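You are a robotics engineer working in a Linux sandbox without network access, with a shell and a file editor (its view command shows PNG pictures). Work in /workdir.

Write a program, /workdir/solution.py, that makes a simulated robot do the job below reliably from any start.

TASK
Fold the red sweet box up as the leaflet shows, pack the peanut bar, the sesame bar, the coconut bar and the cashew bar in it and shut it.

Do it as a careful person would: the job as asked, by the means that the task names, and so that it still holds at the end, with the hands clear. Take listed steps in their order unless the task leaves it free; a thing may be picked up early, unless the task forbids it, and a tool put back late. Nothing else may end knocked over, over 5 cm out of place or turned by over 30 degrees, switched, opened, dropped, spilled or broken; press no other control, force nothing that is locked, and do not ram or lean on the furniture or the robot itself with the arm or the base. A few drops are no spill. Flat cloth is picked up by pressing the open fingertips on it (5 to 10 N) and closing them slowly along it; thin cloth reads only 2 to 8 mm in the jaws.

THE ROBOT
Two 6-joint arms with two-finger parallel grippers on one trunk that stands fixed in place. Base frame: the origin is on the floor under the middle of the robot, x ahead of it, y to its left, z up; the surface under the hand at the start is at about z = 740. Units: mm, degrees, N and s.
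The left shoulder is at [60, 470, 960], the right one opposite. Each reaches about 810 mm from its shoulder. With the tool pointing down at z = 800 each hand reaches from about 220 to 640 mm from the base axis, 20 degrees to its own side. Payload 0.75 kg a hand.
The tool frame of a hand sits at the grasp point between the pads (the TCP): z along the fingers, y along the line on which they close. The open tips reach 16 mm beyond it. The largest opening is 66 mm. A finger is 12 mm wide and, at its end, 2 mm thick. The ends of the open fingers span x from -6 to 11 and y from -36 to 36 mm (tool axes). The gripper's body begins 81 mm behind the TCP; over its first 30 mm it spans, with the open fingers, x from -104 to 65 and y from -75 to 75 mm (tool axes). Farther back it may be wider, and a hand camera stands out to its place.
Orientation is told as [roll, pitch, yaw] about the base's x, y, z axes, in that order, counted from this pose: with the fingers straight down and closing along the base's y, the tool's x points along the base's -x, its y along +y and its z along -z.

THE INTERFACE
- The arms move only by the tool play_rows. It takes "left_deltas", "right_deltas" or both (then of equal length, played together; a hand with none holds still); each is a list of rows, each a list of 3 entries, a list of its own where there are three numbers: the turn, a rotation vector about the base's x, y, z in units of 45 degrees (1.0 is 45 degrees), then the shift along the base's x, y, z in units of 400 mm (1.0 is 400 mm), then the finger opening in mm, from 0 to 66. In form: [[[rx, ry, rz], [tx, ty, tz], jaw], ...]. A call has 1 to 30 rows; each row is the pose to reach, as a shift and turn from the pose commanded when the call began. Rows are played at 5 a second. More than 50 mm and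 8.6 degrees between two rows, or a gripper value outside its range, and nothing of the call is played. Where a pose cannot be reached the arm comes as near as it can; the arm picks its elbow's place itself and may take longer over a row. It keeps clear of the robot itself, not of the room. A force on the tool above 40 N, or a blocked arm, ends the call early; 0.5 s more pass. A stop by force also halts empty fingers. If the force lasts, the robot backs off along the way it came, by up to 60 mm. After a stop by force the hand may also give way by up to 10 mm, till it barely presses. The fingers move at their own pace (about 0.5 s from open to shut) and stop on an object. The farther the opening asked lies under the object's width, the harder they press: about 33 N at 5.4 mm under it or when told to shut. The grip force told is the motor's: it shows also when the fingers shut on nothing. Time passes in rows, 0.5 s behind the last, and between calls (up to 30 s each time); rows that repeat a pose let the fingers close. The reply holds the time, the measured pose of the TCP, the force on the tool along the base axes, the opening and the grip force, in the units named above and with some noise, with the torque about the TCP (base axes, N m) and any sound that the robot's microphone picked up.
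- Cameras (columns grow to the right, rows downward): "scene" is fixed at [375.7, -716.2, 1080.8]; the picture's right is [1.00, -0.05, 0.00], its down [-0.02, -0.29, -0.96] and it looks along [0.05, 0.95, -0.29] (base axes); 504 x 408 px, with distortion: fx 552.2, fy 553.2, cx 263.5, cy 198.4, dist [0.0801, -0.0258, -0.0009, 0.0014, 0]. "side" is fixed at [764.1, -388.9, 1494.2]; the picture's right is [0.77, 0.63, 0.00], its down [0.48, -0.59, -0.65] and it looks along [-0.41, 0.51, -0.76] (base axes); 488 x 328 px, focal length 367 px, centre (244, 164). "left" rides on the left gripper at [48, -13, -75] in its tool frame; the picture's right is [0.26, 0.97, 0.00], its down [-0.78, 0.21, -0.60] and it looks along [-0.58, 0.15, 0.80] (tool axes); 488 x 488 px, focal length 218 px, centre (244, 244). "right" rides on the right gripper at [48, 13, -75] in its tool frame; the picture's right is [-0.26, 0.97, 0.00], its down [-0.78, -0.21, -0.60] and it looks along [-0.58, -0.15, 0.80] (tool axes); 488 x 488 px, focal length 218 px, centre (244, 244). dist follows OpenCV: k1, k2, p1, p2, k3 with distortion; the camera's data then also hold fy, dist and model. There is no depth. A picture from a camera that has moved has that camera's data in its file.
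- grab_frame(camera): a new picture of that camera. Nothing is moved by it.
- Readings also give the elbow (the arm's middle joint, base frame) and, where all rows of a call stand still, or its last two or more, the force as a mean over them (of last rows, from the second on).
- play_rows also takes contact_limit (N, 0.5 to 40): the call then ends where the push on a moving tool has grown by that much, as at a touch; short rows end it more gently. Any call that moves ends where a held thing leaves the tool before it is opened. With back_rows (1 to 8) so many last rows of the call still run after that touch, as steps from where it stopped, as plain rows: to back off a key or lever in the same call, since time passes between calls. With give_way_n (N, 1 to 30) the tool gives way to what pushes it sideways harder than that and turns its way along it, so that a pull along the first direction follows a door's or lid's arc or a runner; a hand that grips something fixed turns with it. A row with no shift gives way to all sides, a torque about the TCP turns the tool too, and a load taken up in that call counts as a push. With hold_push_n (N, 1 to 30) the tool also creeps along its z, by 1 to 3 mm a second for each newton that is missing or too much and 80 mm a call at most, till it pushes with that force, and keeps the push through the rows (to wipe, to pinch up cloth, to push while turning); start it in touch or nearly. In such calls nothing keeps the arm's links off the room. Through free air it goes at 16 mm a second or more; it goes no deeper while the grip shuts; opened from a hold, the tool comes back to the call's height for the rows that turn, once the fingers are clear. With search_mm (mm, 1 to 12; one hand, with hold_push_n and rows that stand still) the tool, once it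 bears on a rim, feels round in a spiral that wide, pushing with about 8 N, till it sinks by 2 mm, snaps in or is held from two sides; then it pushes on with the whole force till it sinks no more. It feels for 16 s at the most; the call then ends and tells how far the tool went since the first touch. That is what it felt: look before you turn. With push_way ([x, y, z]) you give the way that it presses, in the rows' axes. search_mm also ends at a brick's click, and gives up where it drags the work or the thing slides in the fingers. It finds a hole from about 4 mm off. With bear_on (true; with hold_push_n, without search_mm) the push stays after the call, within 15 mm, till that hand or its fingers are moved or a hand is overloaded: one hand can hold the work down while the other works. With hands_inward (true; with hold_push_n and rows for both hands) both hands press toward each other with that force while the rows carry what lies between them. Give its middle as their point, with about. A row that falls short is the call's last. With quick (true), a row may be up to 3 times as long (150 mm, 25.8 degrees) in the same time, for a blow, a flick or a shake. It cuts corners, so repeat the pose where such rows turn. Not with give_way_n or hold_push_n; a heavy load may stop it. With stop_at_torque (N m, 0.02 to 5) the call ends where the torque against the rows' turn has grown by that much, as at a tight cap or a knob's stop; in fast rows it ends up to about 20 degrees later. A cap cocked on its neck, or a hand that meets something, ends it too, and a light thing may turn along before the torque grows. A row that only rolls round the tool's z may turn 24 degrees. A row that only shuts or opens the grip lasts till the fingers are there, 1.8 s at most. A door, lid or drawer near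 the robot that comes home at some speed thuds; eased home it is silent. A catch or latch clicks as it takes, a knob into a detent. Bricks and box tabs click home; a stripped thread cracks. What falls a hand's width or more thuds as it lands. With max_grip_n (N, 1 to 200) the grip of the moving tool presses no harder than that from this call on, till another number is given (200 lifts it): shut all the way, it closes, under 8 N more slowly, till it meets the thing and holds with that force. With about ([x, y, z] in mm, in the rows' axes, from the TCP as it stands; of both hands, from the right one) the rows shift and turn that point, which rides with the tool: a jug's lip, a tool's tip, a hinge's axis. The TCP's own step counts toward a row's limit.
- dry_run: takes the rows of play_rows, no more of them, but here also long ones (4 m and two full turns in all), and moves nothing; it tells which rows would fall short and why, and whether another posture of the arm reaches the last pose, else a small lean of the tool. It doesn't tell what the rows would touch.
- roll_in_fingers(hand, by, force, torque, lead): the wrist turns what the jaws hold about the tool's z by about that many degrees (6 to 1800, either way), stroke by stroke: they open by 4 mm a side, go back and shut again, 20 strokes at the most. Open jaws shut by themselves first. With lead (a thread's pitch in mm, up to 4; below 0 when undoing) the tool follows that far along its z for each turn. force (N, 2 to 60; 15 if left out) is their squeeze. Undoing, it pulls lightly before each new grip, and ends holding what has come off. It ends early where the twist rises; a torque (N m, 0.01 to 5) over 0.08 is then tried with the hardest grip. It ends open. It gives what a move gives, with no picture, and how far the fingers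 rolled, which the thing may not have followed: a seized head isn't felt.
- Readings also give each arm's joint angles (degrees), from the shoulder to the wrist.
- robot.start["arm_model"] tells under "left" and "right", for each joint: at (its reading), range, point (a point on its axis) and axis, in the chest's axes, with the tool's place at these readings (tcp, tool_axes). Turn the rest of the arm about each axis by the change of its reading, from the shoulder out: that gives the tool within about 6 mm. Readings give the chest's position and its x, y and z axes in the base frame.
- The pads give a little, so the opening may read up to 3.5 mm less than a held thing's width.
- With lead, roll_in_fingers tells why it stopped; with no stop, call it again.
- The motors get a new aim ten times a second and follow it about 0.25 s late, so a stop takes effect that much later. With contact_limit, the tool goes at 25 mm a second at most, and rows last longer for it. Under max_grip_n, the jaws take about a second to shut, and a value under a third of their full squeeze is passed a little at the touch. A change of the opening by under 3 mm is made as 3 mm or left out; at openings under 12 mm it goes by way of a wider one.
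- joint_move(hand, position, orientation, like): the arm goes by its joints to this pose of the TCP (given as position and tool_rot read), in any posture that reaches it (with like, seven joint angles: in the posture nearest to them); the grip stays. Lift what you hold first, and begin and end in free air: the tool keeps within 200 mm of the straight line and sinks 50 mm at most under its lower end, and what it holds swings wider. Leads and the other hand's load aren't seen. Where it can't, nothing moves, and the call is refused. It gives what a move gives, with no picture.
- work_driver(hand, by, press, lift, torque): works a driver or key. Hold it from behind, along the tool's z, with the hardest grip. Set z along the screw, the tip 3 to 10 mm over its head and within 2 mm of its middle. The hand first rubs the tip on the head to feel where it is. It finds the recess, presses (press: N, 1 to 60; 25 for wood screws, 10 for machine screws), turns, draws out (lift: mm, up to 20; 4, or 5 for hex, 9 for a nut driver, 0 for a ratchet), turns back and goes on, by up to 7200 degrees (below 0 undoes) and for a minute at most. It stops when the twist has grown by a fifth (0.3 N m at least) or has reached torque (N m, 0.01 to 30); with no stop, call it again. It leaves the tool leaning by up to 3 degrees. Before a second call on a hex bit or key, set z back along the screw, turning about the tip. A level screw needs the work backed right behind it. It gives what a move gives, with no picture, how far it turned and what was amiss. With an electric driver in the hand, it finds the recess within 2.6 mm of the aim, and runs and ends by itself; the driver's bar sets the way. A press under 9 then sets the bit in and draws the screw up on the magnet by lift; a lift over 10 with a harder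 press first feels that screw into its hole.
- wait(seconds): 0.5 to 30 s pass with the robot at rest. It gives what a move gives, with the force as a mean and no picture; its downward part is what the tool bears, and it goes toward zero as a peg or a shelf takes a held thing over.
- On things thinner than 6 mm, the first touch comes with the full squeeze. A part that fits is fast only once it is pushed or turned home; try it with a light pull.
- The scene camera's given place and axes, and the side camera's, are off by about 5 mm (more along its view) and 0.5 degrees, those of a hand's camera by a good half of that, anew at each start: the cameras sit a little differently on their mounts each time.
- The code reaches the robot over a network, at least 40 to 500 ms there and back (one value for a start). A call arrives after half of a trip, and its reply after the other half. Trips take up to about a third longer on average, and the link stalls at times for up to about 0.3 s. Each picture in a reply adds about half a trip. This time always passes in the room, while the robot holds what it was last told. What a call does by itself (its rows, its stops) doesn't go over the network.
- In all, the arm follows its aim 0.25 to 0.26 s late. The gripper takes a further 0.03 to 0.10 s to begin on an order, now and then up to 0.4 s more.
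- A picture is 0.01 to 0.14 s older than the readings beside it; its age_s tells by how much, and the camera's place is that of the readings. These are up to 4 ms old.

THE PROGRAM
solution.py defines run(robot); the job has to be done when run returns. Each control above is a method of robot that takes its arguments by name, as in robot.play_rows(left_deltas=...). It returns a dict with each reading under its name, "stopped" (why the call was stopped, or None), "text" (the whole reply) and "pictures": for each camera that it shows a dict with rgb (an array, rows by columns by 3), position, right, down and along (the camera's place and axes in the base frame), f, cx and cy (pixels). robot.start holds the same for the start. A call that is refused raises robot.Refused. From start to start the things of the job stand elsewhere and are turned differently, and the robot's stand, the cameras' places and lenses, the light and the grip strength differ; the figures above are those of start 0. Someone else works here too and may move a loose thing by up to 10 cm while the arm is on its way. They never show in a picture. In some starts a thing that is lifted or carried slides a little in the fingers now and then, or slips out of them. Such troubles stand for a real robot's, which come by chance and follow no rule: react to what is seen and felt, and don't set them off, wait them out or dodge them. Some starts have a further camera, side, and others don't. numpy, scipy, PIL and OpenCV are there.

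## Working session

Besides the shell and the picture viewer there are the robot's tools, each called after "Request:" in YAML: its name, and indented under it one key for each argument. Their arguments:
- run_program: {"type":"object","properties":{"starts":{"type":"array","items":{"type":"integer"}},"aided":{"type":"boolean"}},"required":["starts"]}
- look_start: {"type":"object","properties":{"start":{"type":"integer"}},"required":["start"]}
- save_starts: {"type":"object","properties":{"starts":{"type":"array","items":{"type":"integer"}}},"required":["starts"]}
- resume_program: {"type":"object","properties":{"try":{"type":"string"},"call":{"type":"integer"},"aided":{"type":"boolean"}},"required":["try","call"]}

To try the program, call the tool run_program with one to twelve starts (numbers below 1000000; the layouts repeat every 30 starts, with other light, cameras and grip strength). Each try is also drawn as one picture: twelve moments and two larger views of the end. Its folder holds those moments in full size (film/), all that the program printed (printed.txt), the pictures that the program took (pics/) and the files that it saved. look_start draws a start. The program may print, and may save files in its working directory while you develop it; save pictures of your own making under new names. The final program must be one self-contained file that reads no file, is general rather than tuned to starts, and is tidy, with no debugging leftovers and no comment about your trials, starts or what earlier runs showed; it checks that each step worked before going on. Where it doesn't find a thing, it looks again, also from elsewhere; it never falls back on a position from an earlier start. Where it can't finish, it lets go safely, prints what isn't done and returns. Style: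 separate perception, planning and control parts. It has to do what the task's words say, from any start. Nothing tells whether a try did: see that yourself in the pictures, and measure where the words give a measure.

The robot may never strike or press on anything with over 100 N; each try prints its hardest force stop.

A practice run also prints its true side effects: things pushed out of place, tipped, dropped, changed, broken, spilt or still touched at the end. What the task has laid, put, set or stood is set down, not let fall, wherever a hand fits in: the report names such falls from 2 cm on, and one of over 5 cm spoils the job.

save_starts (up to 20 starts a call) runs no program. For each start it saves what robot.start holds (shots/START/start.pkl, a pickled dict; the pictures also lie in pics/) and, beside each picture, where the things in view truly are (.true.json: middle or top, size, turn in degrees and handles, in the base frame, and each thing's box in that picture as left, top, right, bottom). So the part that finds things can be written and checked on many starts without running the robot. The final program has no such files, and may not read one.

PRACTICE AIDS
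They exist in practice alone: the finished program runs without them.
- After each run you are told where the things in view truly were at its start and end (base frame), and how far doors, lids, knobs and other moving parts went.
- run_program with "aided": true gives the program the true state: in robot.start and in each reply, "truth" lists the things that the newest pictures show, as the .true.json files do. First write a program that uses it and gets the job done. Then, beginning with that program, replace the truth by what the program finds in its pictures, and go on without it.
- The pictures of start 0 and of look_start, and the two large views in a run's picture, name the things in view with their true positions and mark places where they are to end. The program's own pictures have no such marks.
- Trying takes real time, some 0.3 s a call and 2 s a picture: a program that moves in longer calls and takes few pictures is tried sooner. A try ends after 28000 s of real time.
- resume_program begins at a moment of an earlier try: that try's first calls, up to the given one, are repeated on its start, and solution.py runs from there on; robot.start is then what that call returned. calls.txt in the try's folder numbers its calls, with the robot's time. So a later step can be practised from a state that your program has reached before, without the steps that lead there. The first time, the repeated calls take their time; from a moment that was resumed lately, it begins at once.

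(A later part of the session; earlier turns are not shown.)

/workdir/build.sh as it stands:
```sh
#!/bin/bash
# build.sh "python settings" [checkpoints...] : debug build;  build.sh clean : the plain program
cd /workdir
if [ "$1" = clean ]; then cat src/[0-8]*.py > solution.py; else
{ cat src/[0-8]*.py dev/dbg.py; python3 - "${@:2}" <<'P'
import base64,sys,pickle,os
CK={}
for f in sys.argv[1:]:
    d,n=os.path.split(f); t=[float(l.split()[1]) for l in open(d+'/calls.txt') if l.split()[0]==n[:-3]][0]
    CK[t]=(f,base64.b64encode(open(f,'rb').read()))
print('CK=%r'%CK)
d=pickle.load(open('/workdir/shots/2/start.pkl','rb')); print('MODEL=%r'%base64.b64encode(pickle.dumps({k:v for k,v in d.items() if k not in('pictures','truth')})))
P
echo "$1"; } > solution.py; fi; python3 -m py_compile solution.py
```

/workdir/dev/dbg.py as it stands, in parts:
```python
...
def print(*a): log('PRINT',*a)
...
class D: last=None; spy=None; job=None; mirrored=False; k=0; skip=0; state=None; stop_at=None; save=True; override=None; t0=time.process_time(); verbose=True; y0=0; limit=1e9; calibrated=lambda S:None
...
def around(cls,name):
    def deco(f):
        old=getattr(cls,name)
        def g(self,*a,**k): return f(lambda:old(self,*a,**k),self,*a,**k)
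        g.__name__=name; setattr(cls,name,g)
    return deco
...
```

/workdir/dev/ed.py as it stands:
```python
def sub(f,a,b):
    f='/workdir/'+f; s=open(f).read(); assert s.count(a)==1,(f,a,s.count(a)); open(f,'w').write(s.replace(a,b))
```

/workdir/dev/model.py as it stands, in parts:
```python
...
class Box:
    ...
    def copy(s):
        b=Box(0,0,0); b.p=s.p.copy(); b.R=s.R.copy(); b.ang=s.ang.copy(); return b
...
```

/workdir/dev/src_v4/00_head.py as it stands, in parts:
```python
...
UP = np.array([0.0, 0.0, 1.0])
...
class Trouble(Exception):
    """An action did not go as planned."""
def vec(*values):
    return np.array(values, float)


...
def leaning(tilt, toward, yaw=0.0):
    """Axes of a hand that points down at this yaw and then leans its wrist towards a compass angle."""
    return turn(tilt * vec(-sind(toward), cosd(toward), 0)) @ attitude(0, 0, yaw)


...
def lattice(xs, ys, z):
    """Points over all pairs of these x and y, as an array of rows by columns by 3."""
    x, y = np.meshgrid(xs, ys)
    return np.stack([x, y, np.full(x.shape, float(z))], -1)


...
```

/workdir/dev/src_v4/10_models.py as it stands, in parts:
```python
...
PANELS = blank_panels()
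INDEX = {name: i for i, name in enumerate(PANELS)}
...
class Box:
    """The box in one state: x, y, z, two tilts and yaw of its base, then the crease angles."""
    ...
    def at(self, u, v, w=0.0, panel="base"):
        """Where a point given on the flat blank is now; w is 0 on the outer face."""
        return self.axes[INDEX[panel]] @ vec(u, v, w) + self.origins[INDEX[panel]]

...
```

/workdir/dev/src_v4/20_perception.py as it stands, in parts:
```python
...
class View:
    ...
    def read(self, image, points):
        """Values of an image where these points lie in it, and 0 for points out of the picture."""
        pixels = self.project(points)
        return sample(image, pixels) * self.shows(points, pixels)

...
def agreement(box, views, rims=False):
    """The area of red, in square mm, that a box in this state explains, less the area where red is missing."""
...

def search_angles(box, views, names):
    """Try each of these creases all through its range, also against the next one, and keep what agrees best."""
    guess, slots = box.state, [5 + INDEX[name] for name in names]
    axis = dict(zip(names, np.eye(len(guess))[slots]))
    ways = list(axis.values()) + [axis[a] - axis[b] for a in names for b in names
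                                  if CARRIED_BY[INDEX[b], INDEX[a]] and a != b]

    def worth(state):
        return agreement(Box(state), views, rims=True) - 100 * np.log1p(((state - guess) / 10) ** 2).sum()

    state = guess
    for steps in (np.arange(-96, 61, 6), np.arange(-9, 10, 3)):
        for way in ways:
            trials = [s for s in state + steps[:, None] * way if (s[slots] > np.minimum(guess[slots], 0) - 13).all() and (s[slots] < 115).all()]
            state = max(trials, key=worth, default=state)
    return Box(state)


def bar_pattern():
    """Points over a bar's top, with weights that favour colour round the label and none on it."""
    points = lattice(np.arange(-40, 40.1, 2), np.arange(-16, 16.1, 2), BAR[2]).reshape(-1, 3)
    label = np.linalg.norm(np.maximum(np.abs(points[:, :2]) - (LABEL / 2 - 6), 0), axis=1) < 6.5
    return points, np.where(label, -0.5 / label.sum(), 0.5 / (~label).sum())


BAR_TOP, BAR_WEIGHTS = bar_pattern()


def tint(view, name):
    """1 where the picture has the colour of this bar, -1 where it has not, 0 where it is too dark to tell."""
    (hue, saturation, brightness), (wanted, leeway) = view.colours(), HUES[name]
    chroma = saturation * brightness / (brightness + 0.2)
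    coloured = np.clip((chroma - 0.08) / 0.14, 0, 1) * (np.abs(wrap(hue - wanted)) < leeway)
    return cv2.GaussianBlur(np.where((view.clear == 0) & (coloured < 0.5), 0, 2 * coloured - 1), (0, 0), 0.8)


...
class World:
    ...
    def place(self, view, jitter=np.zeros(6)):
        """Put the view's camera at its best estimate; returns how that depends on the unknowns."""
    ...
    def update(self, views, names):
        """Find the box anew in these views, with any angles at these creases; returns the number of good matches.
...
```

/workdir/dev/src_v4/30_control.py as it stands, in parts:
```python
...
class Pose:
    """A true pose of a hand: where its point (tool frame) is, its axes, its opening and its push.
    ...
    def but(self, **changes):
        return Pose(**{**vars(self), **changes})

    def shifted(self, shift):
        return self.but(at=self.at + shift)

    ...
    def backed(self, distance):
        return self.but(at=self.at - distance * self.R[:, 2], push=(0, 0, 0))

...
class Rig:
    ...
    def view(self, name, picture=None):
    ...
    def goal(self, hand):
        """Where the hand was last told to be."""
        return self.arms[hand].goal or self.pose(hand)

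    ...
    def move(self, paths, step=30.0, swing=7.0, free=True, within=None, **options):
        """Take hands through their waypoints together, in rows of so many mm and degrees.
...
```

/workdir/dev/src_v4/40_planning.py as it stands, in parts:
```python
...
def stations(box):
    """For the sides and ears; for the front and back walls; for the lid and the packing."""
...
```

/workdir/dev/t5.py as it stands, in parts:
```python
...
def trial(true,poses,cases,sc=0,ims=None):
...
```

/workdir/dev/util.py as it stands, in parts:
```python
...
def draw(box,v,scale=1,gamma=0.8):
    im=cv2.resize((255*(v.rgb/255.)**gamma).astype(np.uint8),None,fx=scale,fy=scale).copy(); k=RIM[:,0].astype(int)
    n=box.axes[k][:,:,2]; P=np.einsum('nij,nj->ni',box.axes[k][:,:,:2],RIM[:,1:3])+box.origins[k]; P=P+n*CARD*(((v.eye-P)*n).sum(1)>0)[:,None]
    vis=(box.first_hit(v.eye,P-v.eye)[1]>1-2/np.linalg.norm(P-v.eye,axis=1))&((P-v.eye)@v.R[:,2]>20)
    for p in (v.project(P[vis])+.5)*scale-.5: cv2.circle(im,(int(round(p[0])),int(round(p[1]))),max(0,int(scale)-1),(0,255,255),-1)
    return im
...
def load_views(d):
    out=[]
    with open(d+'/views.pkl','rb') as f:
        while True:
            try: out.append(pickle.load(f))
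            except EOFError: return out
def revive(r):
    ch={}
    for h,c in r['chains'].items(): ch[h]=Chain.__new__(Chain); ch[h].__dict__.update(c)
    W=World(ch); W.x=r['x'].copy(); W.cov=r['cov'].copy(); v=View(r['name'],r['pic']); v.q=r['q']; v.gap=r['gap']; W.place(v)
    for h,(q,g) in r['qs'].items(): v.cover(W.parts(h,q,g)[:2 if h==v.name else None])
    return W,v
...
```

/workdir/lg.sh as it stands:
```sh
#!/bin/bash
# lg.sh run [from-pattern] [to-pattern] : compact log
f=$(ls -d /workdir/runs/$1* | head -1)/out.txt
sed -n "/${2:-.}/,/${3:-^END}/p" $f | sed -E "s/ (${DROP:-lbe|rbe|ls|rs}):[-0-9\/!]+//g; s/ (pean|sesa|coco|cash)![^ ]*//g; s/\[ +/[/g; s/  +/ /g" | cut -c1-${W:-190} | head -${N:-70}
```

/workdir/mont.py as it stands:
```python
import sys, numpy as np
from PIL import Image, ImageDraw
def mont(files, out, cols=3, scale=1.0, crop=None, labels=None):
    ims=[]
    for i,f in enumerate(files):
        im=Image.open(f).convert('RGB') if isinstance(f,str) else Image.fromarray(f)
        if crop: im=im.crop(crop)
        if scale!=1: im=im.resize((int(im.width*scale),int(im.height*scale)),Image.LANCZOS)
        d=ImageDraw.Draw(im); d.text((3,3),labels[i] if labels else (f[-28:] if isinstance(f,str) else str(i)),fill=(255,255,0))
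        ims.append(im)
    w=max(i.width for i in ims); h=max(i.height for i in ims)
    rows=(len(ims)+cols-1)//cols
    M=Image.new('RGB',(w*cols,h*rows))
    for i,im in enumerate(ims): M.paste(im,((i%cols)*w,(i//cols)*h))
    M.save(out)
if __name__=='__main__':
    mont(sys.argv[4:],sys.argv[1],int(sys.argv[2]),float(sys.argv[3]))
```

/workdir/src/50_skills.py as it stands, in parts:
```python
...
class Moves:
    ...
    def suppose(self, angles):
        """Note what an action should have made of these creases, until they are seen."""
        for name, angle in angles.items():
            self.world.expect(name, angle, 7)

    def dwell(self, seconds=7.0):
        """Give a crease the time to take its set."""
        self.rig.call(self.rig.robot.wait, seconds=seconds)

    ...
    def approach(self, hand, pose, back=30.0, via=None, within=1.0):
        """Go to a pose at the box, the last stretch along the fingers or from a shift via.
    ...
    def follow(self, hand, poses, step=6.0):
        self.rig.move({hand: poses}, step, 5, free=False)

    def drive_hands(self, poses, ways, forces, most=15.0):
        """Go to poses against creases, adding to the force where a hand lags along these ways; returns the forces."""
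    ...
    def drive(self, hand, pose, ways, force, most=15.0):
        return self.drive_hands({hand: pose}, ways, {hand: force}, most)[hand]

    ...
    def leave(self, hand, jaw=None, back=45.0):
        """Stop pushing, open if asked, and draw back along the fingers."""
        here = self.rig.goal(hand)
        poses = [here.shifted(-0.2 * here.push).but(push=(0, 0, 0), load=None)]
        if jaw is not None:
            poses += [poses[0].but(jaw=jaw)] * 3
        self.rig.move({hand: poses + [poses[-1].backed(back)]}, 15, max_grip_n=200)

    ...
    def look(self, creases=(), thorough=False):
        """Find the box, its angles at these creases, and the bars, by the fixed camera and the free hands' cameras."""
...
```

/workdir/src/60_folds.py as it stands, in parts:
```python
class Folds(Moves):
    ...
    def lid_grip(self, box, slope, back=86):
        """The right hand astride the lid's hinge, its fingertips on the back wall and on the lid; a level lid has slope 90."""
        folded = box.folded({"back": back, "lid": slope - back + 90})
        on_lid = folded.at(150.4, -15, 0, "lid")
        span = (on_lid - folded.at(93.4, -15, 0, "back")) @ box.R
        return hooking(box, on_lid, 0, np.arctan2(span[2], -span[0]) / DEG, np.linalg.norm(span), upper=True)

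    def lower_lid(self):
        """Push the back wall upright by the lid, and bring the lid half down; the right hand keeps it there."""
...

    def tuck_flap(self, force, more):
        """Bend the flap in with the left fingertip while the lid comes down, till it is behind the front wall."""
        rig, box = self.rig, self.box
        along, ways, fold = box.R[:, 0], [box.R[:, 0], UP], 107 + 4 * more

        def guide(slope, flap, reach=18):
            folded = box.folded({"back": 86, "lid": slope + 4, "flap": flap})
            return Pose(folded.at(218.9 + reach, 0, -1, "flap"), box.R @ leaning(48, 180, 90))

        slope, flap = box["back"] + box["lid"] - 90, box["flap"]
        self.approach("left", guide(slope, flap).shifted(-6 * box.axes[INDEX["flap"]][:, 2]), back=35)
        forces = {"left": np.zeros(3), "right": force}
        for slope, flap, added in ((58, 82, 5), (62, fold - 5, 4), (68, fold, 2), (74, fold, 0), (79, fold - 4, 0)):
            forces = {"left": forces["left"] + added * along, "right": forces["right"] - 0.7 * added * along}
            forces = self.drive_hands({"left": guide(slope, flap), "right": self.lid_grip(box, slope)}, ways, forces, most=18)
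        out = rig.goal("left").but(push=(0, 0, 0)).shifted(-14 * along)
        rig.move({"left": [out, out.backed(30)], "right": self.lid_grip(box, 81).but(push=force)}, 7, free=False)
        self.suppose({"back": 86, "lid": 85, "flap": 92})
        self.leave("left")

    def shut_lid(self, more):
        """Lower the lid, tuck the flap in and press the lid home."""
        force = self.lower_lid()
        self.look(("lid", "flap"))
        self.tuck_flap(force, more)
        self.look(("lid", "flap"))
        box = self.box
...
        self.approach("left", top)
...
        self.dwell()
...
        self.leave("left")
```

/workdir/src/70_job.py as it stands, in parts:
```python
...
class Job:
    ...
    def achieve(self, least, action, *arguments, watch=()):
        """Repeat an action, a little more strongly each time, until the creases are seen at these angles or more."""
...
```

```bash
cd /workdir; N=60 W=220 DROP="lbe|rbe|ls|rs|lfe|rfe|front|top|inner" ./lg.sh 052 "shut_lid"
```

```text
=== 17 shut_lid n=635 t=1284 cpu=0
635 >> shut_lid 0
 647 drive2 r[27 -10 71] e[0 5 1] p[-2 0 -5] f[4 -1 7] g55 back:91 lid:51 flap:60 lw:98 box(335,-0,-84)
 648 dwell r[27 -10 71] e[0 5 1] p[-2 0 -5] f[1 1 5] g54 back:91 lid:51 flap:60 lw:98 box(335,-0,-84)
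653 look m272 back:91/91 lid:51/52 flap:56/60 lw:104/98! rw:99/93 box(339,-0,-84)/(334,1,-84) pean? sesa? coco?
 659 drive2 l[-44 0 91] e[1 -1 0] p[3 0 0] f[-1 1 5] g0 r[24 -16 67] e[-1 -2 -1] p[-6 0 -4] f[2 1 -4] g54 back:88 lid:61 flap:87 rw:93 box(334,1,-84)
 665 drive4 l[-43 0 79] e[1 -1 0] p[5 0 0] f[-11 -3 4] g0 r[22 -17 66] e[-2 -3 1] p[-4 0 -4] f[4 -1 -3] g54 back:86 lid:67 flap:104 rw:93 box(334,1,-84)
 668 drive1 l[-43 0 67] e[2 0 0] p[6 0 0] f[-3 1 3] g0 r[21 -17 62] e[-1 -2 1] p[-5 0 -4] f[13 -7 8] g54 back:84 lid:74 flap:107 rw:93 box(334,1,-84)
 671 drive1 l[-46 0 54] e[1 0 -1] p[4 0 0] f[-2 0 5] g0 r[18 -16 56] e[-2 -2 0] p[-4 0 -4] f[11 -9 6] g53 back:85 lid:80 flap:107 rw:93 box(334,1,-84)
 674 drive1 l[-49 0 45] e[0 1 0] p[3 0 2] f[-3 0 4] g0 r[17 -16 52] e[-2 -2 0] p[-3 0 -4] f[11 -8 5] g52 back:86 lid:84 flap:102 rw:92 box(334,1,-84)
680 look m297 back:90/86 lid:83/87 flap:92/90 lw:104 rw:99/92! box(339,-0,-84)/(334,1,-84) pean? sesa? coco? cash?
 692 drive4 l[-43 0 41] e[-1 0 -3] p[0 0 5] f[0 0 0] g0 r[15 -16 43] e[-1 -2 -2] p[-3 0 -5] f[6 -4 4] g51 back:87 lid:95 flap:84 rw:92 box(334,1,-84)
 693 dwell l[-42 0 43] e[0 1 -2] p[0 0 5] f[0 0 -1] g0 r[15 -16 42] e[-1 -2 -3] p[-3 0 -5] f[4 -3 4] g51 back:88 lid:95 flap:84 rw:92 box(334,1,-84)
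702 look m491 back:89/88 lid:88/95! flap:89/84 lw:104/97! rw:99/92! box(338,1,-84)/(334,1,-84) pean? sesa? coco? cash?
 703 dwell back:88 lid:95 flap:84 rw:92 box(334,1,-84)
712 look+ m594 back:89/88 lid:93/95 flap:89/84 lw:104 rw:99/92! box(338,1,-84)/(334,1,-84) pean? sesa? coco? cash?
DONE
END n=712 t=1428 cpu=12
```

```bash
cd /workdir && python3 - <<'E'
exec(open('dev/ed.py').read())
s=open('src/60_folds.py').read()
a=s.index("    def shut_lid(self")
s=s[:a]+'''    def shut_lid(self, more):
        """Lower the lid, tuck the flap in and press the lid home."""
        force = self.lower_lid()
        self.look(("lid", "flap"))
        self.tuck_flap(force, more)
        self.look(("lid", "flap"))
        box = self.box
        if box["flap"] < 75:
            raise Trouble("the flap is not behind the front wall")
        top, forces = Pose(box.at(-42, 0, 72), box.R @ leaning(40, 180, 90)), {"left": np.zeros(3), "right": force}
        self.approach("left", top)
        for height, slope, back in ((54, 84, 87), (48, 86, 89), (44.5 - more, 88, 90)):
            poses = {"left": top.but(at=box.at(-42, 0, height)), "right": self.lid_grip(box, slope, back)}
            forces = self.drive_hands(poses, [box.R[:, 0], UP], forces, most=12)
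        self.dwell()
        self.suppose({"back": 89, "lid": 92, "flap": 88})
        self.leave("right", jaw=min(66, self.rig.goal("right").jaw + 6))
        self.leave("left")
'''
open('src/60_folds.py','w').write(s)
E
cat > tmp/exp.py <<'E'
D.override=0; D.verbose=1; D.limit=1650; D.snap=(); D.cams=('scene','left'); D.once=True
@around(Folds,'tuck_flap')
def _(go,S,force,more):
    if not D.once: return go()
    D.once=False; box=S.box
    for slope in (65,75,81): force=S.drive('right',S.lid_grip(box,slope),[box.R[:,0],UP],force)
    S.suppose({"back": 86, "lid": 85, "flap": 92})
@around(Job,'shut')
def _(go,job):
    go(); job.skills.dwell(30); job.skills.look(('back','lid'),True)
E
./build.sh "$(cat tmp/exp.py)" runs/049_start21/635.ck
cat > dev/upd.py <<'E'
"""python3 dev/upd.py run [from n] [to n] : replay the saved updates of the box estimate"""
exec(open('/workdir/dev/util.py').read())
def ab(n): return ''.join(w[0] for w in n.split()) if ' ' in n else n
def updates(d):
    V={r['id']:r for r in load_views(d)}; f=open(d+'/updates.pkl','rb')
    while True:
        try: u=pickle.load(f)
        except EOFError: return
        def make(u=u):
            views=[]; A={}
            for i in u['ids']:
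                W,v=revive(V[i]); views.append(v); A.update(V[i]['T'][0])
            W.x=u['x'].copy(); W.cov=u['cov'].copy()
            for v in views: W.place(v)
            return W,views,A
        yield u,make
if __name__=='__main__':
  for run in sys.argv[1].split(','):
    d=glob.glob(f'/workdir/runs/{run}*')[0]; lo,hi=(list(map(int,sys.argv[2:4]))+[0,9999][len(sys.argv[2:4]):])
    for u,make in updates(d):
        if not lo<=u['n']<=hi or not u['names']: continue
        W,views,A=make(); B0=W.box; t=time.time(); m=W.update(views,list(u['names'])); B=W.box
        print(run,u['n'],len(views),f'm{m}',' '.join(f"{ab(n)}:{B0[n]:.0f}>{B[n]:.0f}"+(f"/{A[n]:.0f}"+'!'*int(abs(B[n]-A[n])>6) if n in A else '') for n in PANELS if n in u['names'] or (n in A and n!='base' and abs(B[n]-A[n])>8)),f'{time.time()-t:.1f}s',flush=True)
E
python3 dev/upd.py 049 400
```

```text
049 402 5 m690 front:89>89/89 top:86>101/92! inner:93>92/87 2.0s
049 444 3 m386 back:47>45/45 lid:6>11/10 flap:-0>4/-0 1.2s
049 479 3 m312 back:45>38/45! lid:9>16 lw:68>71/68 1.3s
049 496 3 m288 back:38>43/43 lid:16>10/10 lw:95>105/98! 1.3s
049 507 3 m304 back:43>43/44 lid:10>9 rw:68>71/68 1.3s
049 533 3 m274 back:43>52/43! lid:9>-3/10! rw:95>96/93 1.4s
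049 556 5 m510 back:37>36/38 lid:10>12/10 flap:60>65/60 2.6s
049 577 4 m428 back:36>37/38 lid:12>12/10 1.1s
049 598 4 m426 back:37>35/38 lid:12>14/10 1.1s
049 616 4 m442 back:36>34/38 lid:13>15/10 1.2s
049 635 4 m442 back:34>34/38 lid:16>16/10! 1.2s
049 650 3 m273 lid:53>46/49 flap:63>57/60 1.0s
049 678 5 m276 back:90>107/52! lid:90>-14/56! flap:89>71/2! lw:104>104/96! 3.3s
049 689 7 m732 back:52>53/52 lid:56>56/56 1.8s
049 714 4 m480 back:28>28/28 lid:57>56/54 1.3s
049 723 5 m657 back:28>27/28 lid:56>57/54 1.3s
049 740 5 m465 back:27>47/38! lid:57>42/55! 1.4s
049 749 5 m729 back:47>36/38 lid:55>58/55 1.7s
049 769 5 m511 back:36>42/38 lid:58>52/55 1.7s
049 778 5 m779 back:42>37/38 lid:52>57/55 1.4s
049 810 5 m516 back:36>41/38 lid:57>52/55 1.7s
049 819 5 m751 back:41>37/38 lid:52>58/55 1.4s
```

Request:
resume_program:
  try: "049_start21"
  call: 635
  aided: true

```text
start 21: the program ran to its end; ended at 1619 s after 191 calls; force stops 4, the hardest at 45 N; side effects: none; picture: runs/053_start21/film.png
truly, at the start (base frame, mm): red sweet box middle [370.0, 122.0, 741.0], turned -96.0 degrees; peanut bar middle [362.0, 367.0, 748.0], turned 115.0 degrees; red sweet box inside top [371.0, 122.0, 743.0], turned -96.0 degrees; sesame bar middle [544.0, 317.0, 748.0], turned 98.0 degrees; coconut bar middle [533.0, -137.0, 748.0], turned -133.0 degrees; cashew bar middle [328.0, -146.0, 748.0], turned 170.0 degrees; yellow dumpling middle [436.0, 512.0, 759.0], turned 123.0 degrees; yellow dumpling middle [493.0, 513.0, 759.0], turned 42.0 degrees; red sweet box right side middle [358.0, 1.0, 741.0], turned to 0.0 degrees (shut 90.0, open 0.0); white dumpling middle [378.0, 514.0, 759.0], turned 52.0 degrees; red sweet box right front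 ear middle [273.0, 9.0, 741.0], turned to -0.0 degrees (shut 90.0, open 0.0); red sweet box right back ear middle [440.0, -7.0, 741.0], turned to 0.0 degrees (shut 90.0, open 0.0); white dumpling middle [320.0, 512.0, 759.0], turned -51.0 degrees; yellow dumpling middle [436.0, 571.0, 759.0], turned -157.0 degrees; yellow dumpling middle [494.0, 570.0, 759.0], turned -42.0 degrees; red sweet box left back ear middle [464.0, 236.0, 741.0], turned to 0.0 degrees (shut 90.0, open 0.0)
truly, at the end (base frame, mm): red sweet box middle [338.0, 4.0, 741.0], turned -9.0 degrees; peanut bar middle [404.0, -3.0, 751.0], turned 81.0 degrees; red sweet box inside top [338.0, 5.0, 743.0], turned -9.0 degrees; sesame bar middle [271.0, 19.0, 751.0], turned 78.0 degrees; coconut bar middle [365.0, 5.0, 751.0], turned -97.0 degrees; cashew bar middle [318.0, 10.0, 751.0], turned 80.0 degrees; red sweet box lid flap middle [346.0, 50.0, 899.0], turned to 2.6 degrees (shut 90.0, open 0.0); red sweet box lid middle [349.0, 73.0, 829.0], turned to 55.4 degrees (shut 90.0, open 0.0); red sweet box left lid wing middle [252.0, 73.0, 827.0], turned to 92.9 degrees (shut 90.0, open 0.0); red sweet box wall top middle [328.0, -55.0, 782.0], turned to 91.2 degrees (shut 90.0, open 0.0); red sweet box right lid wing middle [441.0, 42.0, 827.0], turned to 97.9 degrees (shut 90.0, open 0.0); red sweet box back wall middle [350.0, 78.0, 758.0], turned to 52.4 degrees (shut 90.0, open 0.0); red sweet box front wall middle [328.0, -58.0, 762.0], turned to 89.3 degrees (shut 90.0, open 0.0); red sweet box left back ear middle [271.0, 75.0, 761.0], turned to 88.1 degrees (shut 90.0, open 0.0); red sweet box right back ear middle [424.0, 50.0, 761.0], turned to 88.1 degrees (shut 90.0, open 0.0);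 red sweet box left side middle [238.0, 20.0, 762.0], turned to 91.9 degrees (shut 90.0, open 0.0)
truly, parts that move: red sweet box right side turns from 90 (shut) to 0 (open) degrees: 0 at the start, 0 to 91.9 on the way, 91.8 at the end; red sweet box right front ear turns from 90 (shut) to 0 (open) degrees: -0 at the start, -0 to -0 on the way, -0 at the end; red sweet box right back ear turns from 90 (shut) to 0 (open) degrees: 0 at the start, 0 to 99.3 on the way, 88.1 at the end; red sweet box left back ear turns from 90 (shut) to 0 (open) degrees: 0 at the start, 0 to 101 on the way, 88.1 at the end; red sweet box lid flap turns from 90 (shut) to 0 (open) degrees: 60.5 at the start, -32.6 to 60.5 on the way, 2.6 at the end; red sweet box lid turns from 90 (shut) to 0 (open) degrees: 10 at the start, 10 to 92.3 on the way, 55.4 at the end; red sweet box left lid wing turns from 90 (shut) to 0 (open) degrees: 93.3 at the start, 87.4 to 94.9 on the way, 92.9 at the end; red sweet box wall top turns from 90 (shut) to 0 (open) degrees: 87.7 at the start, 87.7 to 92 on the way, 91.2 at the end
```

```bash
cd /workdir; N=60 W=220 DROP="lbe|rbe|ls|rs|lfe|rfe|front|top|inner" ./lg.sh 053 "shut_lid"
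```

```text
=== 17 shut_lid n=635 t=1284 cpu=0
635 >> shut_lid 0
 645 drive2 r[28 -11 70] e[0 4 0] p[-3 0 -5] f[4 -1 7] g55 back:91 lid:51 flap:60 lw:98 box(335,-0,-84)
 646 dwell r[27 -11 70] e[0 4 0] p[-3 0 -5] f[4 -1 6] g54 back:91 lid:52 flap:60 lw:98 box(335,-0,-84)
651 look m265 back:92/91 lid:51/52 flap:55/60 lw:104/98! rw:99/93 box(338,0,-84)/(334,1,-84) pean? sesa? coco? cash?
 652 drive1 r[23 -14 61] e[0 0 -2] p[-3 0 -5] f[1 0 -2] g54 back:91 lid:63 flap:60 lw:98 rw:93 box(332,4,-84)
 654 drive2 r[19 -14 54] e[-1 0 -2] p[-2 0 -3] f[7 -6 4] g51 back:91 lid:76 flap:60 lw:98 rw:93 box(332,4,-84)
 655 drive1 r[19 -14 52] e[0 0 2] p[-1 0 -2] f[9 -8 4] g51 back:91 lid:78 flap:60 lw:98 rw:93 box(332,5,-84)
657 look m185 back:90/91 lid:79/78 flap:92/60! lw:104/98! rw:99/93 box(336,5,-84)/(332,5,-84) pean? sesa? coco? cash?
 664 drive3 l[-42 0 54] e[0 -1 0] p[2 0 -2] f[-1 1 5] g0 r[20 -12 48] e[2 3 0] p[-5 0 -6] f[11 -4 8] g51 back:91 lid:85 flap:38 rw:93 box(332,6,-84)
 668 drive4 l[-41 0 48] e[1 -1 0] p[4 0 -6] f[-4 -1 11] g0 r[13 -16 46] e[-3 -1 -1] p[-3 0 -5] f[3 -2 4] g52 back:90 lid:89 flap:5 rw:93 box(332,6,-84)
 671 drive3 l[-40 0 45] e[1 -1 1] p[3 0 -9] f[0 0 13] g0 r[14 -16 45] e[-1 -1 0] p[0 0 -3] f[7 -6 5] g52 back:88 lid:91 flap:-29 rw:93 box(332,6,-84)
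 672 dwell l[-40 0 44] e[2 -1 0] p[3 0 -9] f[0 1 11] g0 r[14 -16 44] e[-1 -1 -1] p[0 0 -3] f[6 -4 4] g51 back:88 lid:92 flap:-32 rw:93 box(332,6,-84)
681 look m266 back:104/52! lid:-9/55! flap:90/3! lw:104/98! rw:99/93 box(337,3,-84)/(332,7,-84) pean? coco? cash?
690 look+ m461 back:89/52! lid:-2/55! flap:66/3! lw:104/98! rw:99/93 box(336,6,-84)/(332,7,-84)
690 >> carry [340. -10. -83.]
703 look m380 back:88/52! lid:-1/55! flap:67/3! lw:104/98 rw:99/93 box(339,-6,-82)/(335,-5,-82)
703 >> shut_lid 1
 !call 712 stopped stopped in row 3 (left hand): the force on the tool passed its limit at 44 N (the readings are from after the stop); the commanded pose is now the measured one ['stopped in row 3 (left hand): the force
PRINT Trouble in shut_lid: stopped in row 3 (left hand): the force on the tool passed its limit at 44 N (the readings are from after the stop); the commanded pose is now the measured one
721 look m422 back:87/52! lid:1/55! flap:67/3! lw:103/98 rw:99/88! box(340,-2,-82)/(335,-1,-82) pean?
730 look+ m513 back:87/52! lid:0/55! flap:68/3! lw:102/98 rw:95/88! box(340,-2,-82)/(335,-1,-82)
730 >> shut_lid 1
 !call 740 stopped stopped in row 8 (left hand): the force on the tool passed its limit at 45 N (the readings are from after the stop); the commanded pose is now the measured one ['stopped in row 8 (left hand): the force
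PRINT Trouble in shut_lid: stopped in row 8 (left hand): the force on the tool passed its limit at 45 N (the readings are from after the stop); the commanded pose is now the measured one
749 look m474 back:86/52! lid:1/55! flap:68/3! lw:102/98 rw:94/89 box(340,0,-81)/(336,1,-81) pean?
758 look+ m543 back:88/52! lid:-1/55! flap:69/3! lw:102/98 rw:93/89 box(340,1,-81)/(336,1,-81)
758 >> shut_lid 1
 !call 767 stopped stopped in row 2 (left hand): the force on the tool passed its limit at 43 N (the readings are from after the stop); the commanded pose is now the measured one ['stopped in row 2 (left hand): the force
PRINT Trouble in shut_lid: stopped in row 2 (left hand): the force on the tool passed its limit at 43 N (the readings are from after the stop); the commanded pose is now the measured one
776 look m463 back:87/52! lid:1/55! flap:69/3! lw:102/98 rw:93/87 box(341,3,-81)/(337,3,-82) pean?
785 look+ m537 back:91/52! lid:-5/55! flap:70/3! lw:102/98 rw:92/87 box(341,3,-82)/(337,3,-82)
785 >> carry [340. -10. -83.]
801 look m453 back:89/52! lid:-4/55! flap:70/3! lw:102/98 rw:93/93 box(342,-6,-81)/(338,-6,-81)
801 >> shut_lid 1
 !call 808 stopped stopped in row 8 (left hand): the force on the tool passed its limit at 42 N (the readings are from after the stop); the commanded pose is now the measured one ['stopped in row 8 (left hand): the force
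PRINT Trouble in shut_lid: stopped in row 8 (left hand): the force on the tool passed its limit at 42 N (the readings are from after the stop); the commanded pose is now the measured one
817 look m461 back:88/52! lid:-1/55! flap:69/3! lw:101/98 rw:94/93 box(342,-4,-81)/(338,-4,-81)
826 look+ m575 back:91/52! lid:-5/55! flap:70/3! lw:102/98 rw:94/93 box(342,-4,-81)/(338,-4,-81)
Traceback (most recent call last):
 File "solution.py", line 2401, in run
 job=Job(Mirror(robot) if d['mirrored'] else robot); apply_state(job,D.state); job.run(); log('DONE')
 ~~~~~~~^^
 File "solution.py", line 2210, in run
 part()
 ~~~~^^
 File "solution.py", line 2290, in g
 def g(self,*a,**k): return f(lambda:old(self,*a,**k),self,*a,**k)
 ~^^^^^^^^^^^^^^^^^^^^^^^^^^^^^^^^^^^^^
 File "solution.py", line 2417, in _
 go(); job.skills.dwell(30); job.skills.look(('back','lid'),True)
 ~~^^
 File "solution.py", line 2290, in <lambda>
 def g(self,*a,**k): return f(lambda:old(self,*a,**k),self,*a,**k)
 ~~~^^^^^^^^^^^^^
 File "solution.py", line 2213, in shut
 self.achieve({"back": 83, "lid": 83}, self.skills.shut_lid)
 ~~~~~~~~~~~~^^^^^^^^^^^^^^^^^^^^^^^^^^^^^^^^^^^^^^^^^^^^^^^
 File "solution.py", line 2290, in g
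 def g(self,*a,**k): return f(lambda:old(self,*a,**k),self,*a,**k)
```

```bash
cd /workdir && python3 - <<'E'
exec(open('dev/util.py').read())
ims=[];labs=[]
for run,n in (('052',680),('053',657),('052',702)):
    V=load_views(glob.glob(f'runs/{run}*')[0])
    for cam in ('left','scene'):
        r=min((r for r in V if r['name']==cam),key=lambda r:abs(r['n']-n)); W,v=revive(r)
        im=(255*(v.rgb/255.)**0.75).astype(np.uint8)
        im=im[0:240,60:300] if cam=='left' else im[160:320,160:320]
        ims.append(cv2.resize(im,(480,480),interpolation=cv2.INTER_CUBIC)); labs.append(f'{run} {cam} {r["n"]}')
mont(ims[::2]+ims[1::2],'tmp/see.png',3,labels=labs[::2]+labs[1::2])
E
```

```text
(no output)
```

View /workdir/tmp/see.png

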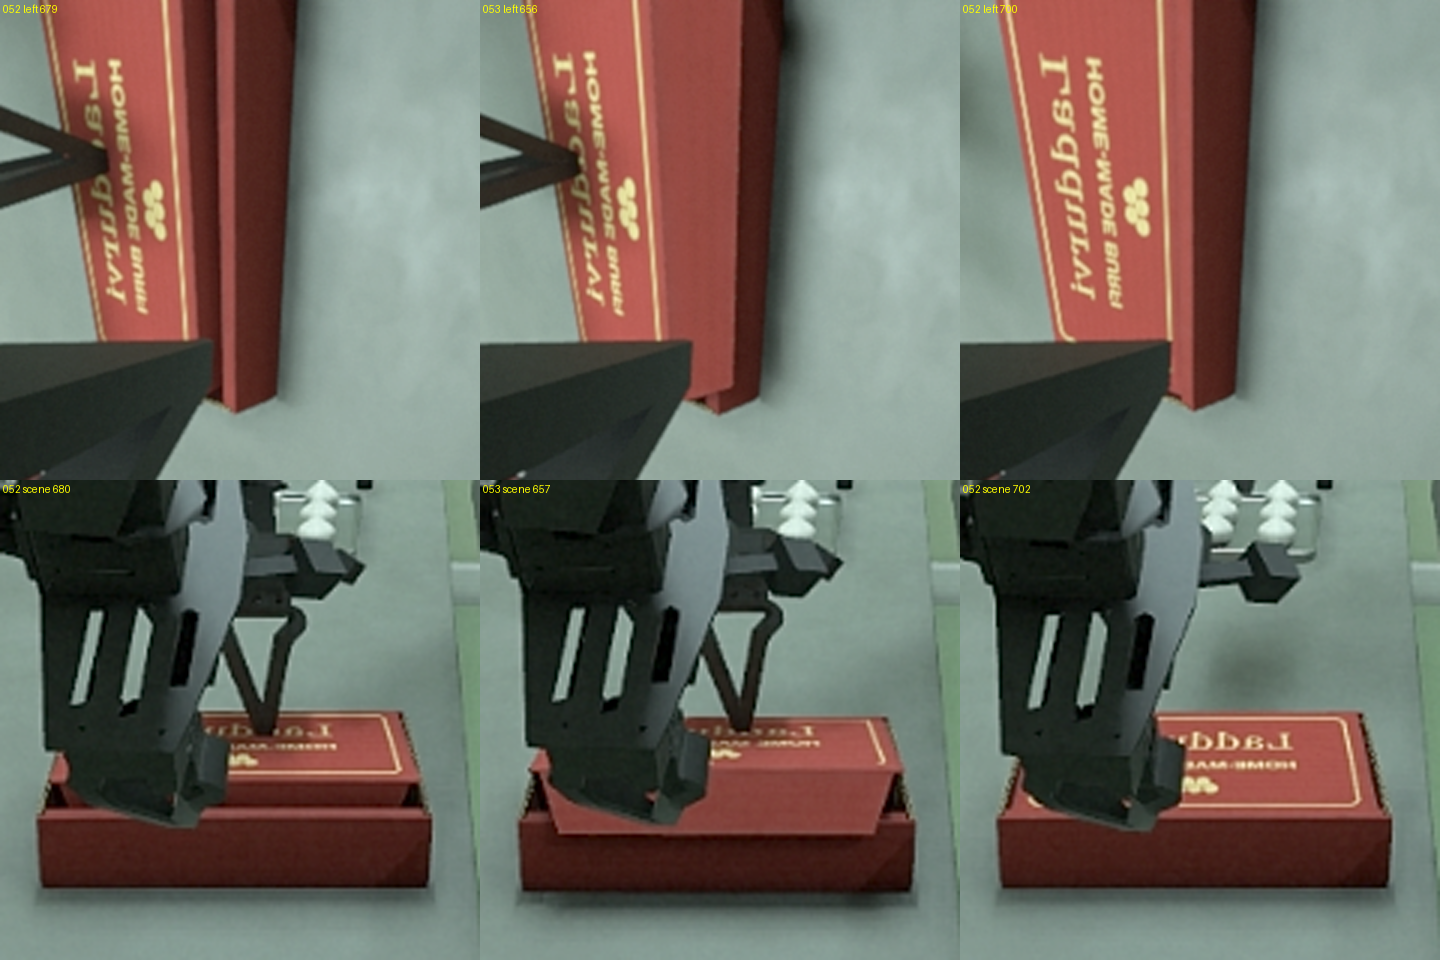

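```bash
cd /workdir && python3 - <<'E'
exec(open('dev/ed.py').read())
s=open('src/20_perception.py').read()
a=s.index("def search_angles("); b=s.index("def bar_pattern")
s=s[:a]+'''def search_angles(box, views, names):
    """Try these creases all through their ranges, singly and in neighbouring pairs, and keep what agrees best."""
    guess, slots = box.state, [5 + INDEX[name] for name in names]
    axis = dict(zip(names, np.eye(len(guess))[slots]))
    pairs = [(axis[a], axis[b]) for a in names for b in names if PANELS[b][0] == a or (a, b) == ("front", "inner")]
    ways = list(axis.values()) + [a - b for a, b in pairs]
    wide, coarse, fine = np.arange(-96, 73, 12), np.arange(-96, 73, 6), np.arange(-9, 10, 3)
    scans = [steps[:, None] * way for steps in (coarse,) for way in ways]
    scans += [np.array([i * (a - b) + j * b for i in wide for j in wide]) for a, b in pairs]
    scans += [steps[:, None] * way for steps in (coarse[::2], fine) for way in ways]

    def worth(state):
        return agreement(Box(state), views, rims=True) - 100 * np.log1p(((state - guess) / 10) ** 2).sum()

    state, least = guess, np.minimum(guess[slots], 0) - 13
    for scan in scans:
        trials = [trial for trial in state + scan if ((trial[slots] > least) & (trial[slots] < 115)).all()]
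        state = max(trials, key=worth, default=state)
    return Box(state)


def flap_tucked(box, view):
    """Whether the front wall's lit top shows below a darker flap, as it does once the flap is behind the wall."""
    def shades(u, w):
        points = lattice(u, np.linspace(-70, 70, 29), w) @ box.R.T + box.p
        red = view.read(view.red, points) > 0.5
        return np.ma.median(np.ma.array(view.read(view.light, points), mask=~red), 0).compressed()

    profile, wall = shades(np.arange(-40, -67, -1), 44), shades([-64], 22)
    if len(profile) < 10 or not len(wall):
        return True
    return (profile - np.minimum.accumulate(profile)).max() > 0.3 * (0.85 * profile.max() - wall[0])


'''+s[b:]
open('src/20_perception.py','w').write(s)
s=open('src/60_folds.py').read()
a=s.index("    def tuck_flap(self")
s=s[:a]+'''    def tuck_flap(self, force, more):
        """Bend the flap in with the left fingertip while the lid comes down, till it is behind the front wall."""
        rig, box = self.rig, self.box
        along, ways, fold = box.R[:, 0], [box.R[:, 0], UP], 107 + 5 * more

        def guide(slope, flap):
            folded = box.folded({"back": 86, "lid": slope + 4, "flap": flap})
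            tilt = np.interp(slope + flap, (60, 110), (12, 48))
            return Pose(folded.at(236.9 - more, 0, -1, "flap"), box.R @ leaning(tilt, 180, 90))

        first = box["back"] + box["lid"] - 90, box["flap"]
        self.approach("left", guide(*first).shifted(-6 * box.axes[INDEX["flap"]][:, 2]), back=35)
        forces = {"left": np.zeros(3), "right": force}
        for slope, flap, added in ((55, 25, 0), (56, 52, 0), (58, 82, 4), (62, fold - 5, 2), (68, fold, 1), (74, fold, 0),
                                   (78, fold - 4, 0)):
            if flap > first[1] + 10:
                forces = {"left": forces["left"] + added * along, "right": forces["right"] - 0.7 * added * along}
                forces = self.drive_hands({"left": guide(slope, flap), "right": self.lid_grip(box, slope)}, ways, forces, 18)
        out = rig.goal("left").but(push=(0, 0, 0)).shifted(-14 * along)
        rig.move({"left": [out, out.backed(30)], "right": self.lid_grip(box, 81).but(push=force)}, 7, free=False)
        self.suppose({"back": 86, "lid": 85, "flap": 92})
        self.leave("left")

    def shut_lid(self, more):
        """Lower the lid, tuck the flap in and press the lid home; if the flap is not in, let the lid rise again."""
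        force = self.lower_lid()
        self.look(("lid", "flap"))
        self.tuck_flap(force, more)
        self.look(("lid",))
        box = self.box
        if more < 2 and not flap_tucked(box, self.rig.view("left")):
            self.follow("right", [self.lid_grip(box, slope) for slope in (70, 55)])
            self.suppose({"back": 52, "lid": 48, "flap": 62})
            self.leave("right", jaw=66, back=100)
            return
        top, forces = Pose(box.at(-42, 0, 72), box.R @ leaning(40, 180, 90)), {"left": np.zeros(3), "right": force}
        self.approach("left", top)
        for height, slope, back in ((54, 84, 87), (48, 86, 89), (44.5 - more, 88, 90)):
            poses = {"left": top.but(at=box.at(-42, 0, height)), "right": self.lid_grip(box, slope, back)}
            forces = self.drive_hands(poses, [box.R[:, 0], UP], forces, most=12)
        self.dwell()
        self.suppose({"back": 89, "lid": 92, "flap": 88})
        self.leave("right", jaw=min(66, self.rig.goal("right").jaw + 6))
        self.leave("left")
'''
open('src/60_folds.py','w').write(s)
sub('src/70_job.py','''        self.achieve({"back": 83, "lid": 83}, self.skills.shut_lid)''','''        self.stations[0].leeway = vec(30, 35, 14)
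        self.achieve({"back": 80, "lid": 80}, self.skills.shut_lid, watch=("flap",))''')
E
python3 - <<'E'
exec(open('/workdir/dev/upd.py').read().split("if __name__")[0])
for run in ('052','053'):
    d=glob.glob(f'/workdir/runs/{run}*')[0]
    for u,make in updates(d):
        if u['n'] in ((680,702,712) if run=='052' else (657,681,690,703,721)):
            W,views,A=make(); t=time.time(); names=['lid'] if u['n'] in (680,657) else ['back','lid','flap']
            m=W.update(views,names); B=W.box
            print(run,u['n'],m,[(n,round(B[n]),A.get(n)) for n in ('back','lid','flap')],round(time.time()-t,1),flap_tucked(B,[v for v in views if v.name=='left'][-1]))
E
python3 dev/upd.py 049 400
```

```text
052 680 297 [('back', 90, 86.4), ('lid', 83, 86.8), ('flap', 92, 90.2)] 0.5 True
052 702 513 [('back', 89, 87.5), ('lid', 90, 95.2), ('flap', 59, 84.4)] 4.4 True
052 712 594 [('back', 89, 87.5), ('lid', 93, 95.2), ('flap', 89, 84.4)] 3.7 True
053 657 185 [('back', 90, 90.6), ('lid', 79, 77.9), ('flap', 92, 60.4)] 0.4 False
053 681 248 [('back', 107, 52.1), ('lid', 2, 55.3), ('flap', -10, 2.6)] 3.9 True
053 690 488 [('back', 83, 52.1), ('lid', 7, 55.3), ('flap', 62, 2.6)] 4.9 True
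053 703 377 [('back', 86, 51.8), ('lid', 3, 55.1), ('flap', 63, 2.6)] 3.6 True
053 721 424 [('back', 73, 52.3), ('lid', 21, 55.4), ('flap', 55, 2.6)] 4.9 True
049 402 5 m690 front:89>89/89 top:86>101/92! inner:93>92/87 4.6s
049 444 3 m386 back:47>45/45 lid:6>11/10 flap:-0>4/-0 2.0s
049 479 3 m312 back:45>38/45! lid:9>16 lw:68>71/68 2.8s
049 496 3 m288 back:38>43/43 lid:16>10/10 lw:95>105/98! 2.6s
049 507 3 m304 back:43>43/44 lid:10>9 rw:68>71/68 2.6s
049 533 3 m274 back:43>52/43! lid:9>-3/10! rw:95>96/93 2.6s
049 556 5 m510 back:37>36/38 lid:10>12/10 flap:60>65/60 4.1s
049 577 4 m428 back:36>37/38 lid:12>12/10 2.0s
049 598 4 m426 back:37>35/38 lid:12>14/10 1.9s
049 616 4 m442 back:36>34/38 lid:13>15/10 2.1s
049 635 4 m442 back:34>34/38 lid:16>16/10! 2.0s
049 650 3 m273 lid:53>46/49 flap:63>57/60 1.7s
049 678 5 m272 back:90>108/52! lid:90>-14/56! flap:89>91/2! lw:104>104/96! 3.0s
049 689 7 m732 back:52>53/52 lid:56>56/56 4.1s
049 714 4 m480 back:28>28/28 lid:57>56/54 2.6s
049 723 5 m657 back:28>27/28 lid:56>57/54 2.9s
049 740 5 m465 back:27>47/38! lid:57>42/55! 3.3s
049 749 5 m729 back:47>36/38 lid:55>58/55 3.4s
049 769 5 m511 back:36>42/38 lid:58>52/55 3.1s
049 778 5 m779 back:42>37/38 lid:52>57/55 3.0s
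049 810 5 m516 back:36>41/38 lid:57>52/55 3.4s
049 819 5 m751 back:41>37/38 lid:52>58/55 2.6s
```

```bash
cd /workdir && python3 - <<'E'
exec(open('/workdir/dev/upd.py').read().split("if __name__")[0])
d=glob.glob('/workdir/runs/053*')[0]
for u,make in updates(d):
    if u['n'] in (681,690):
        W,views,A=make(); names=['back','lid','flap']; B0=W.box; T=B0.folded({n:A[n] for n in names}); Bs=search_angles(B0,views,names)
        print(u['n'],[v.name for v in views],[round(Bs[n]) for n in names])
        for lab,B in (('truth',T),('found',Bs)): print(lab,[round(agreement(B,[v])) for v in views],[round(agreement(B,[v],True)-agreement(B,[v])) for v in views])
        if u['n']==690: mont([draw(T,v) for v in views],'tmp/see.png',4)
E
```

```text
681 ['left', 'right', 'left', 'right', 'scene'] [113, 5, -11]
truth [6086, 16461, 51471, 70967, 21222] [-9, 0, -77, 0, 0]
found [6070, 42224, 51476, 69406, 19816] [-15, -81, 0, -133, 0]
690 ['left', 'right', 'left', 'right', 'scene'] [86, 3, 60]
truth [31587, 34791, 68042, 61661, 24863] [6, -78, -41, 0, 0]
found [31402, 35249, 68540, 61500, 24691] [221, -72, -49, -8, 0]
```

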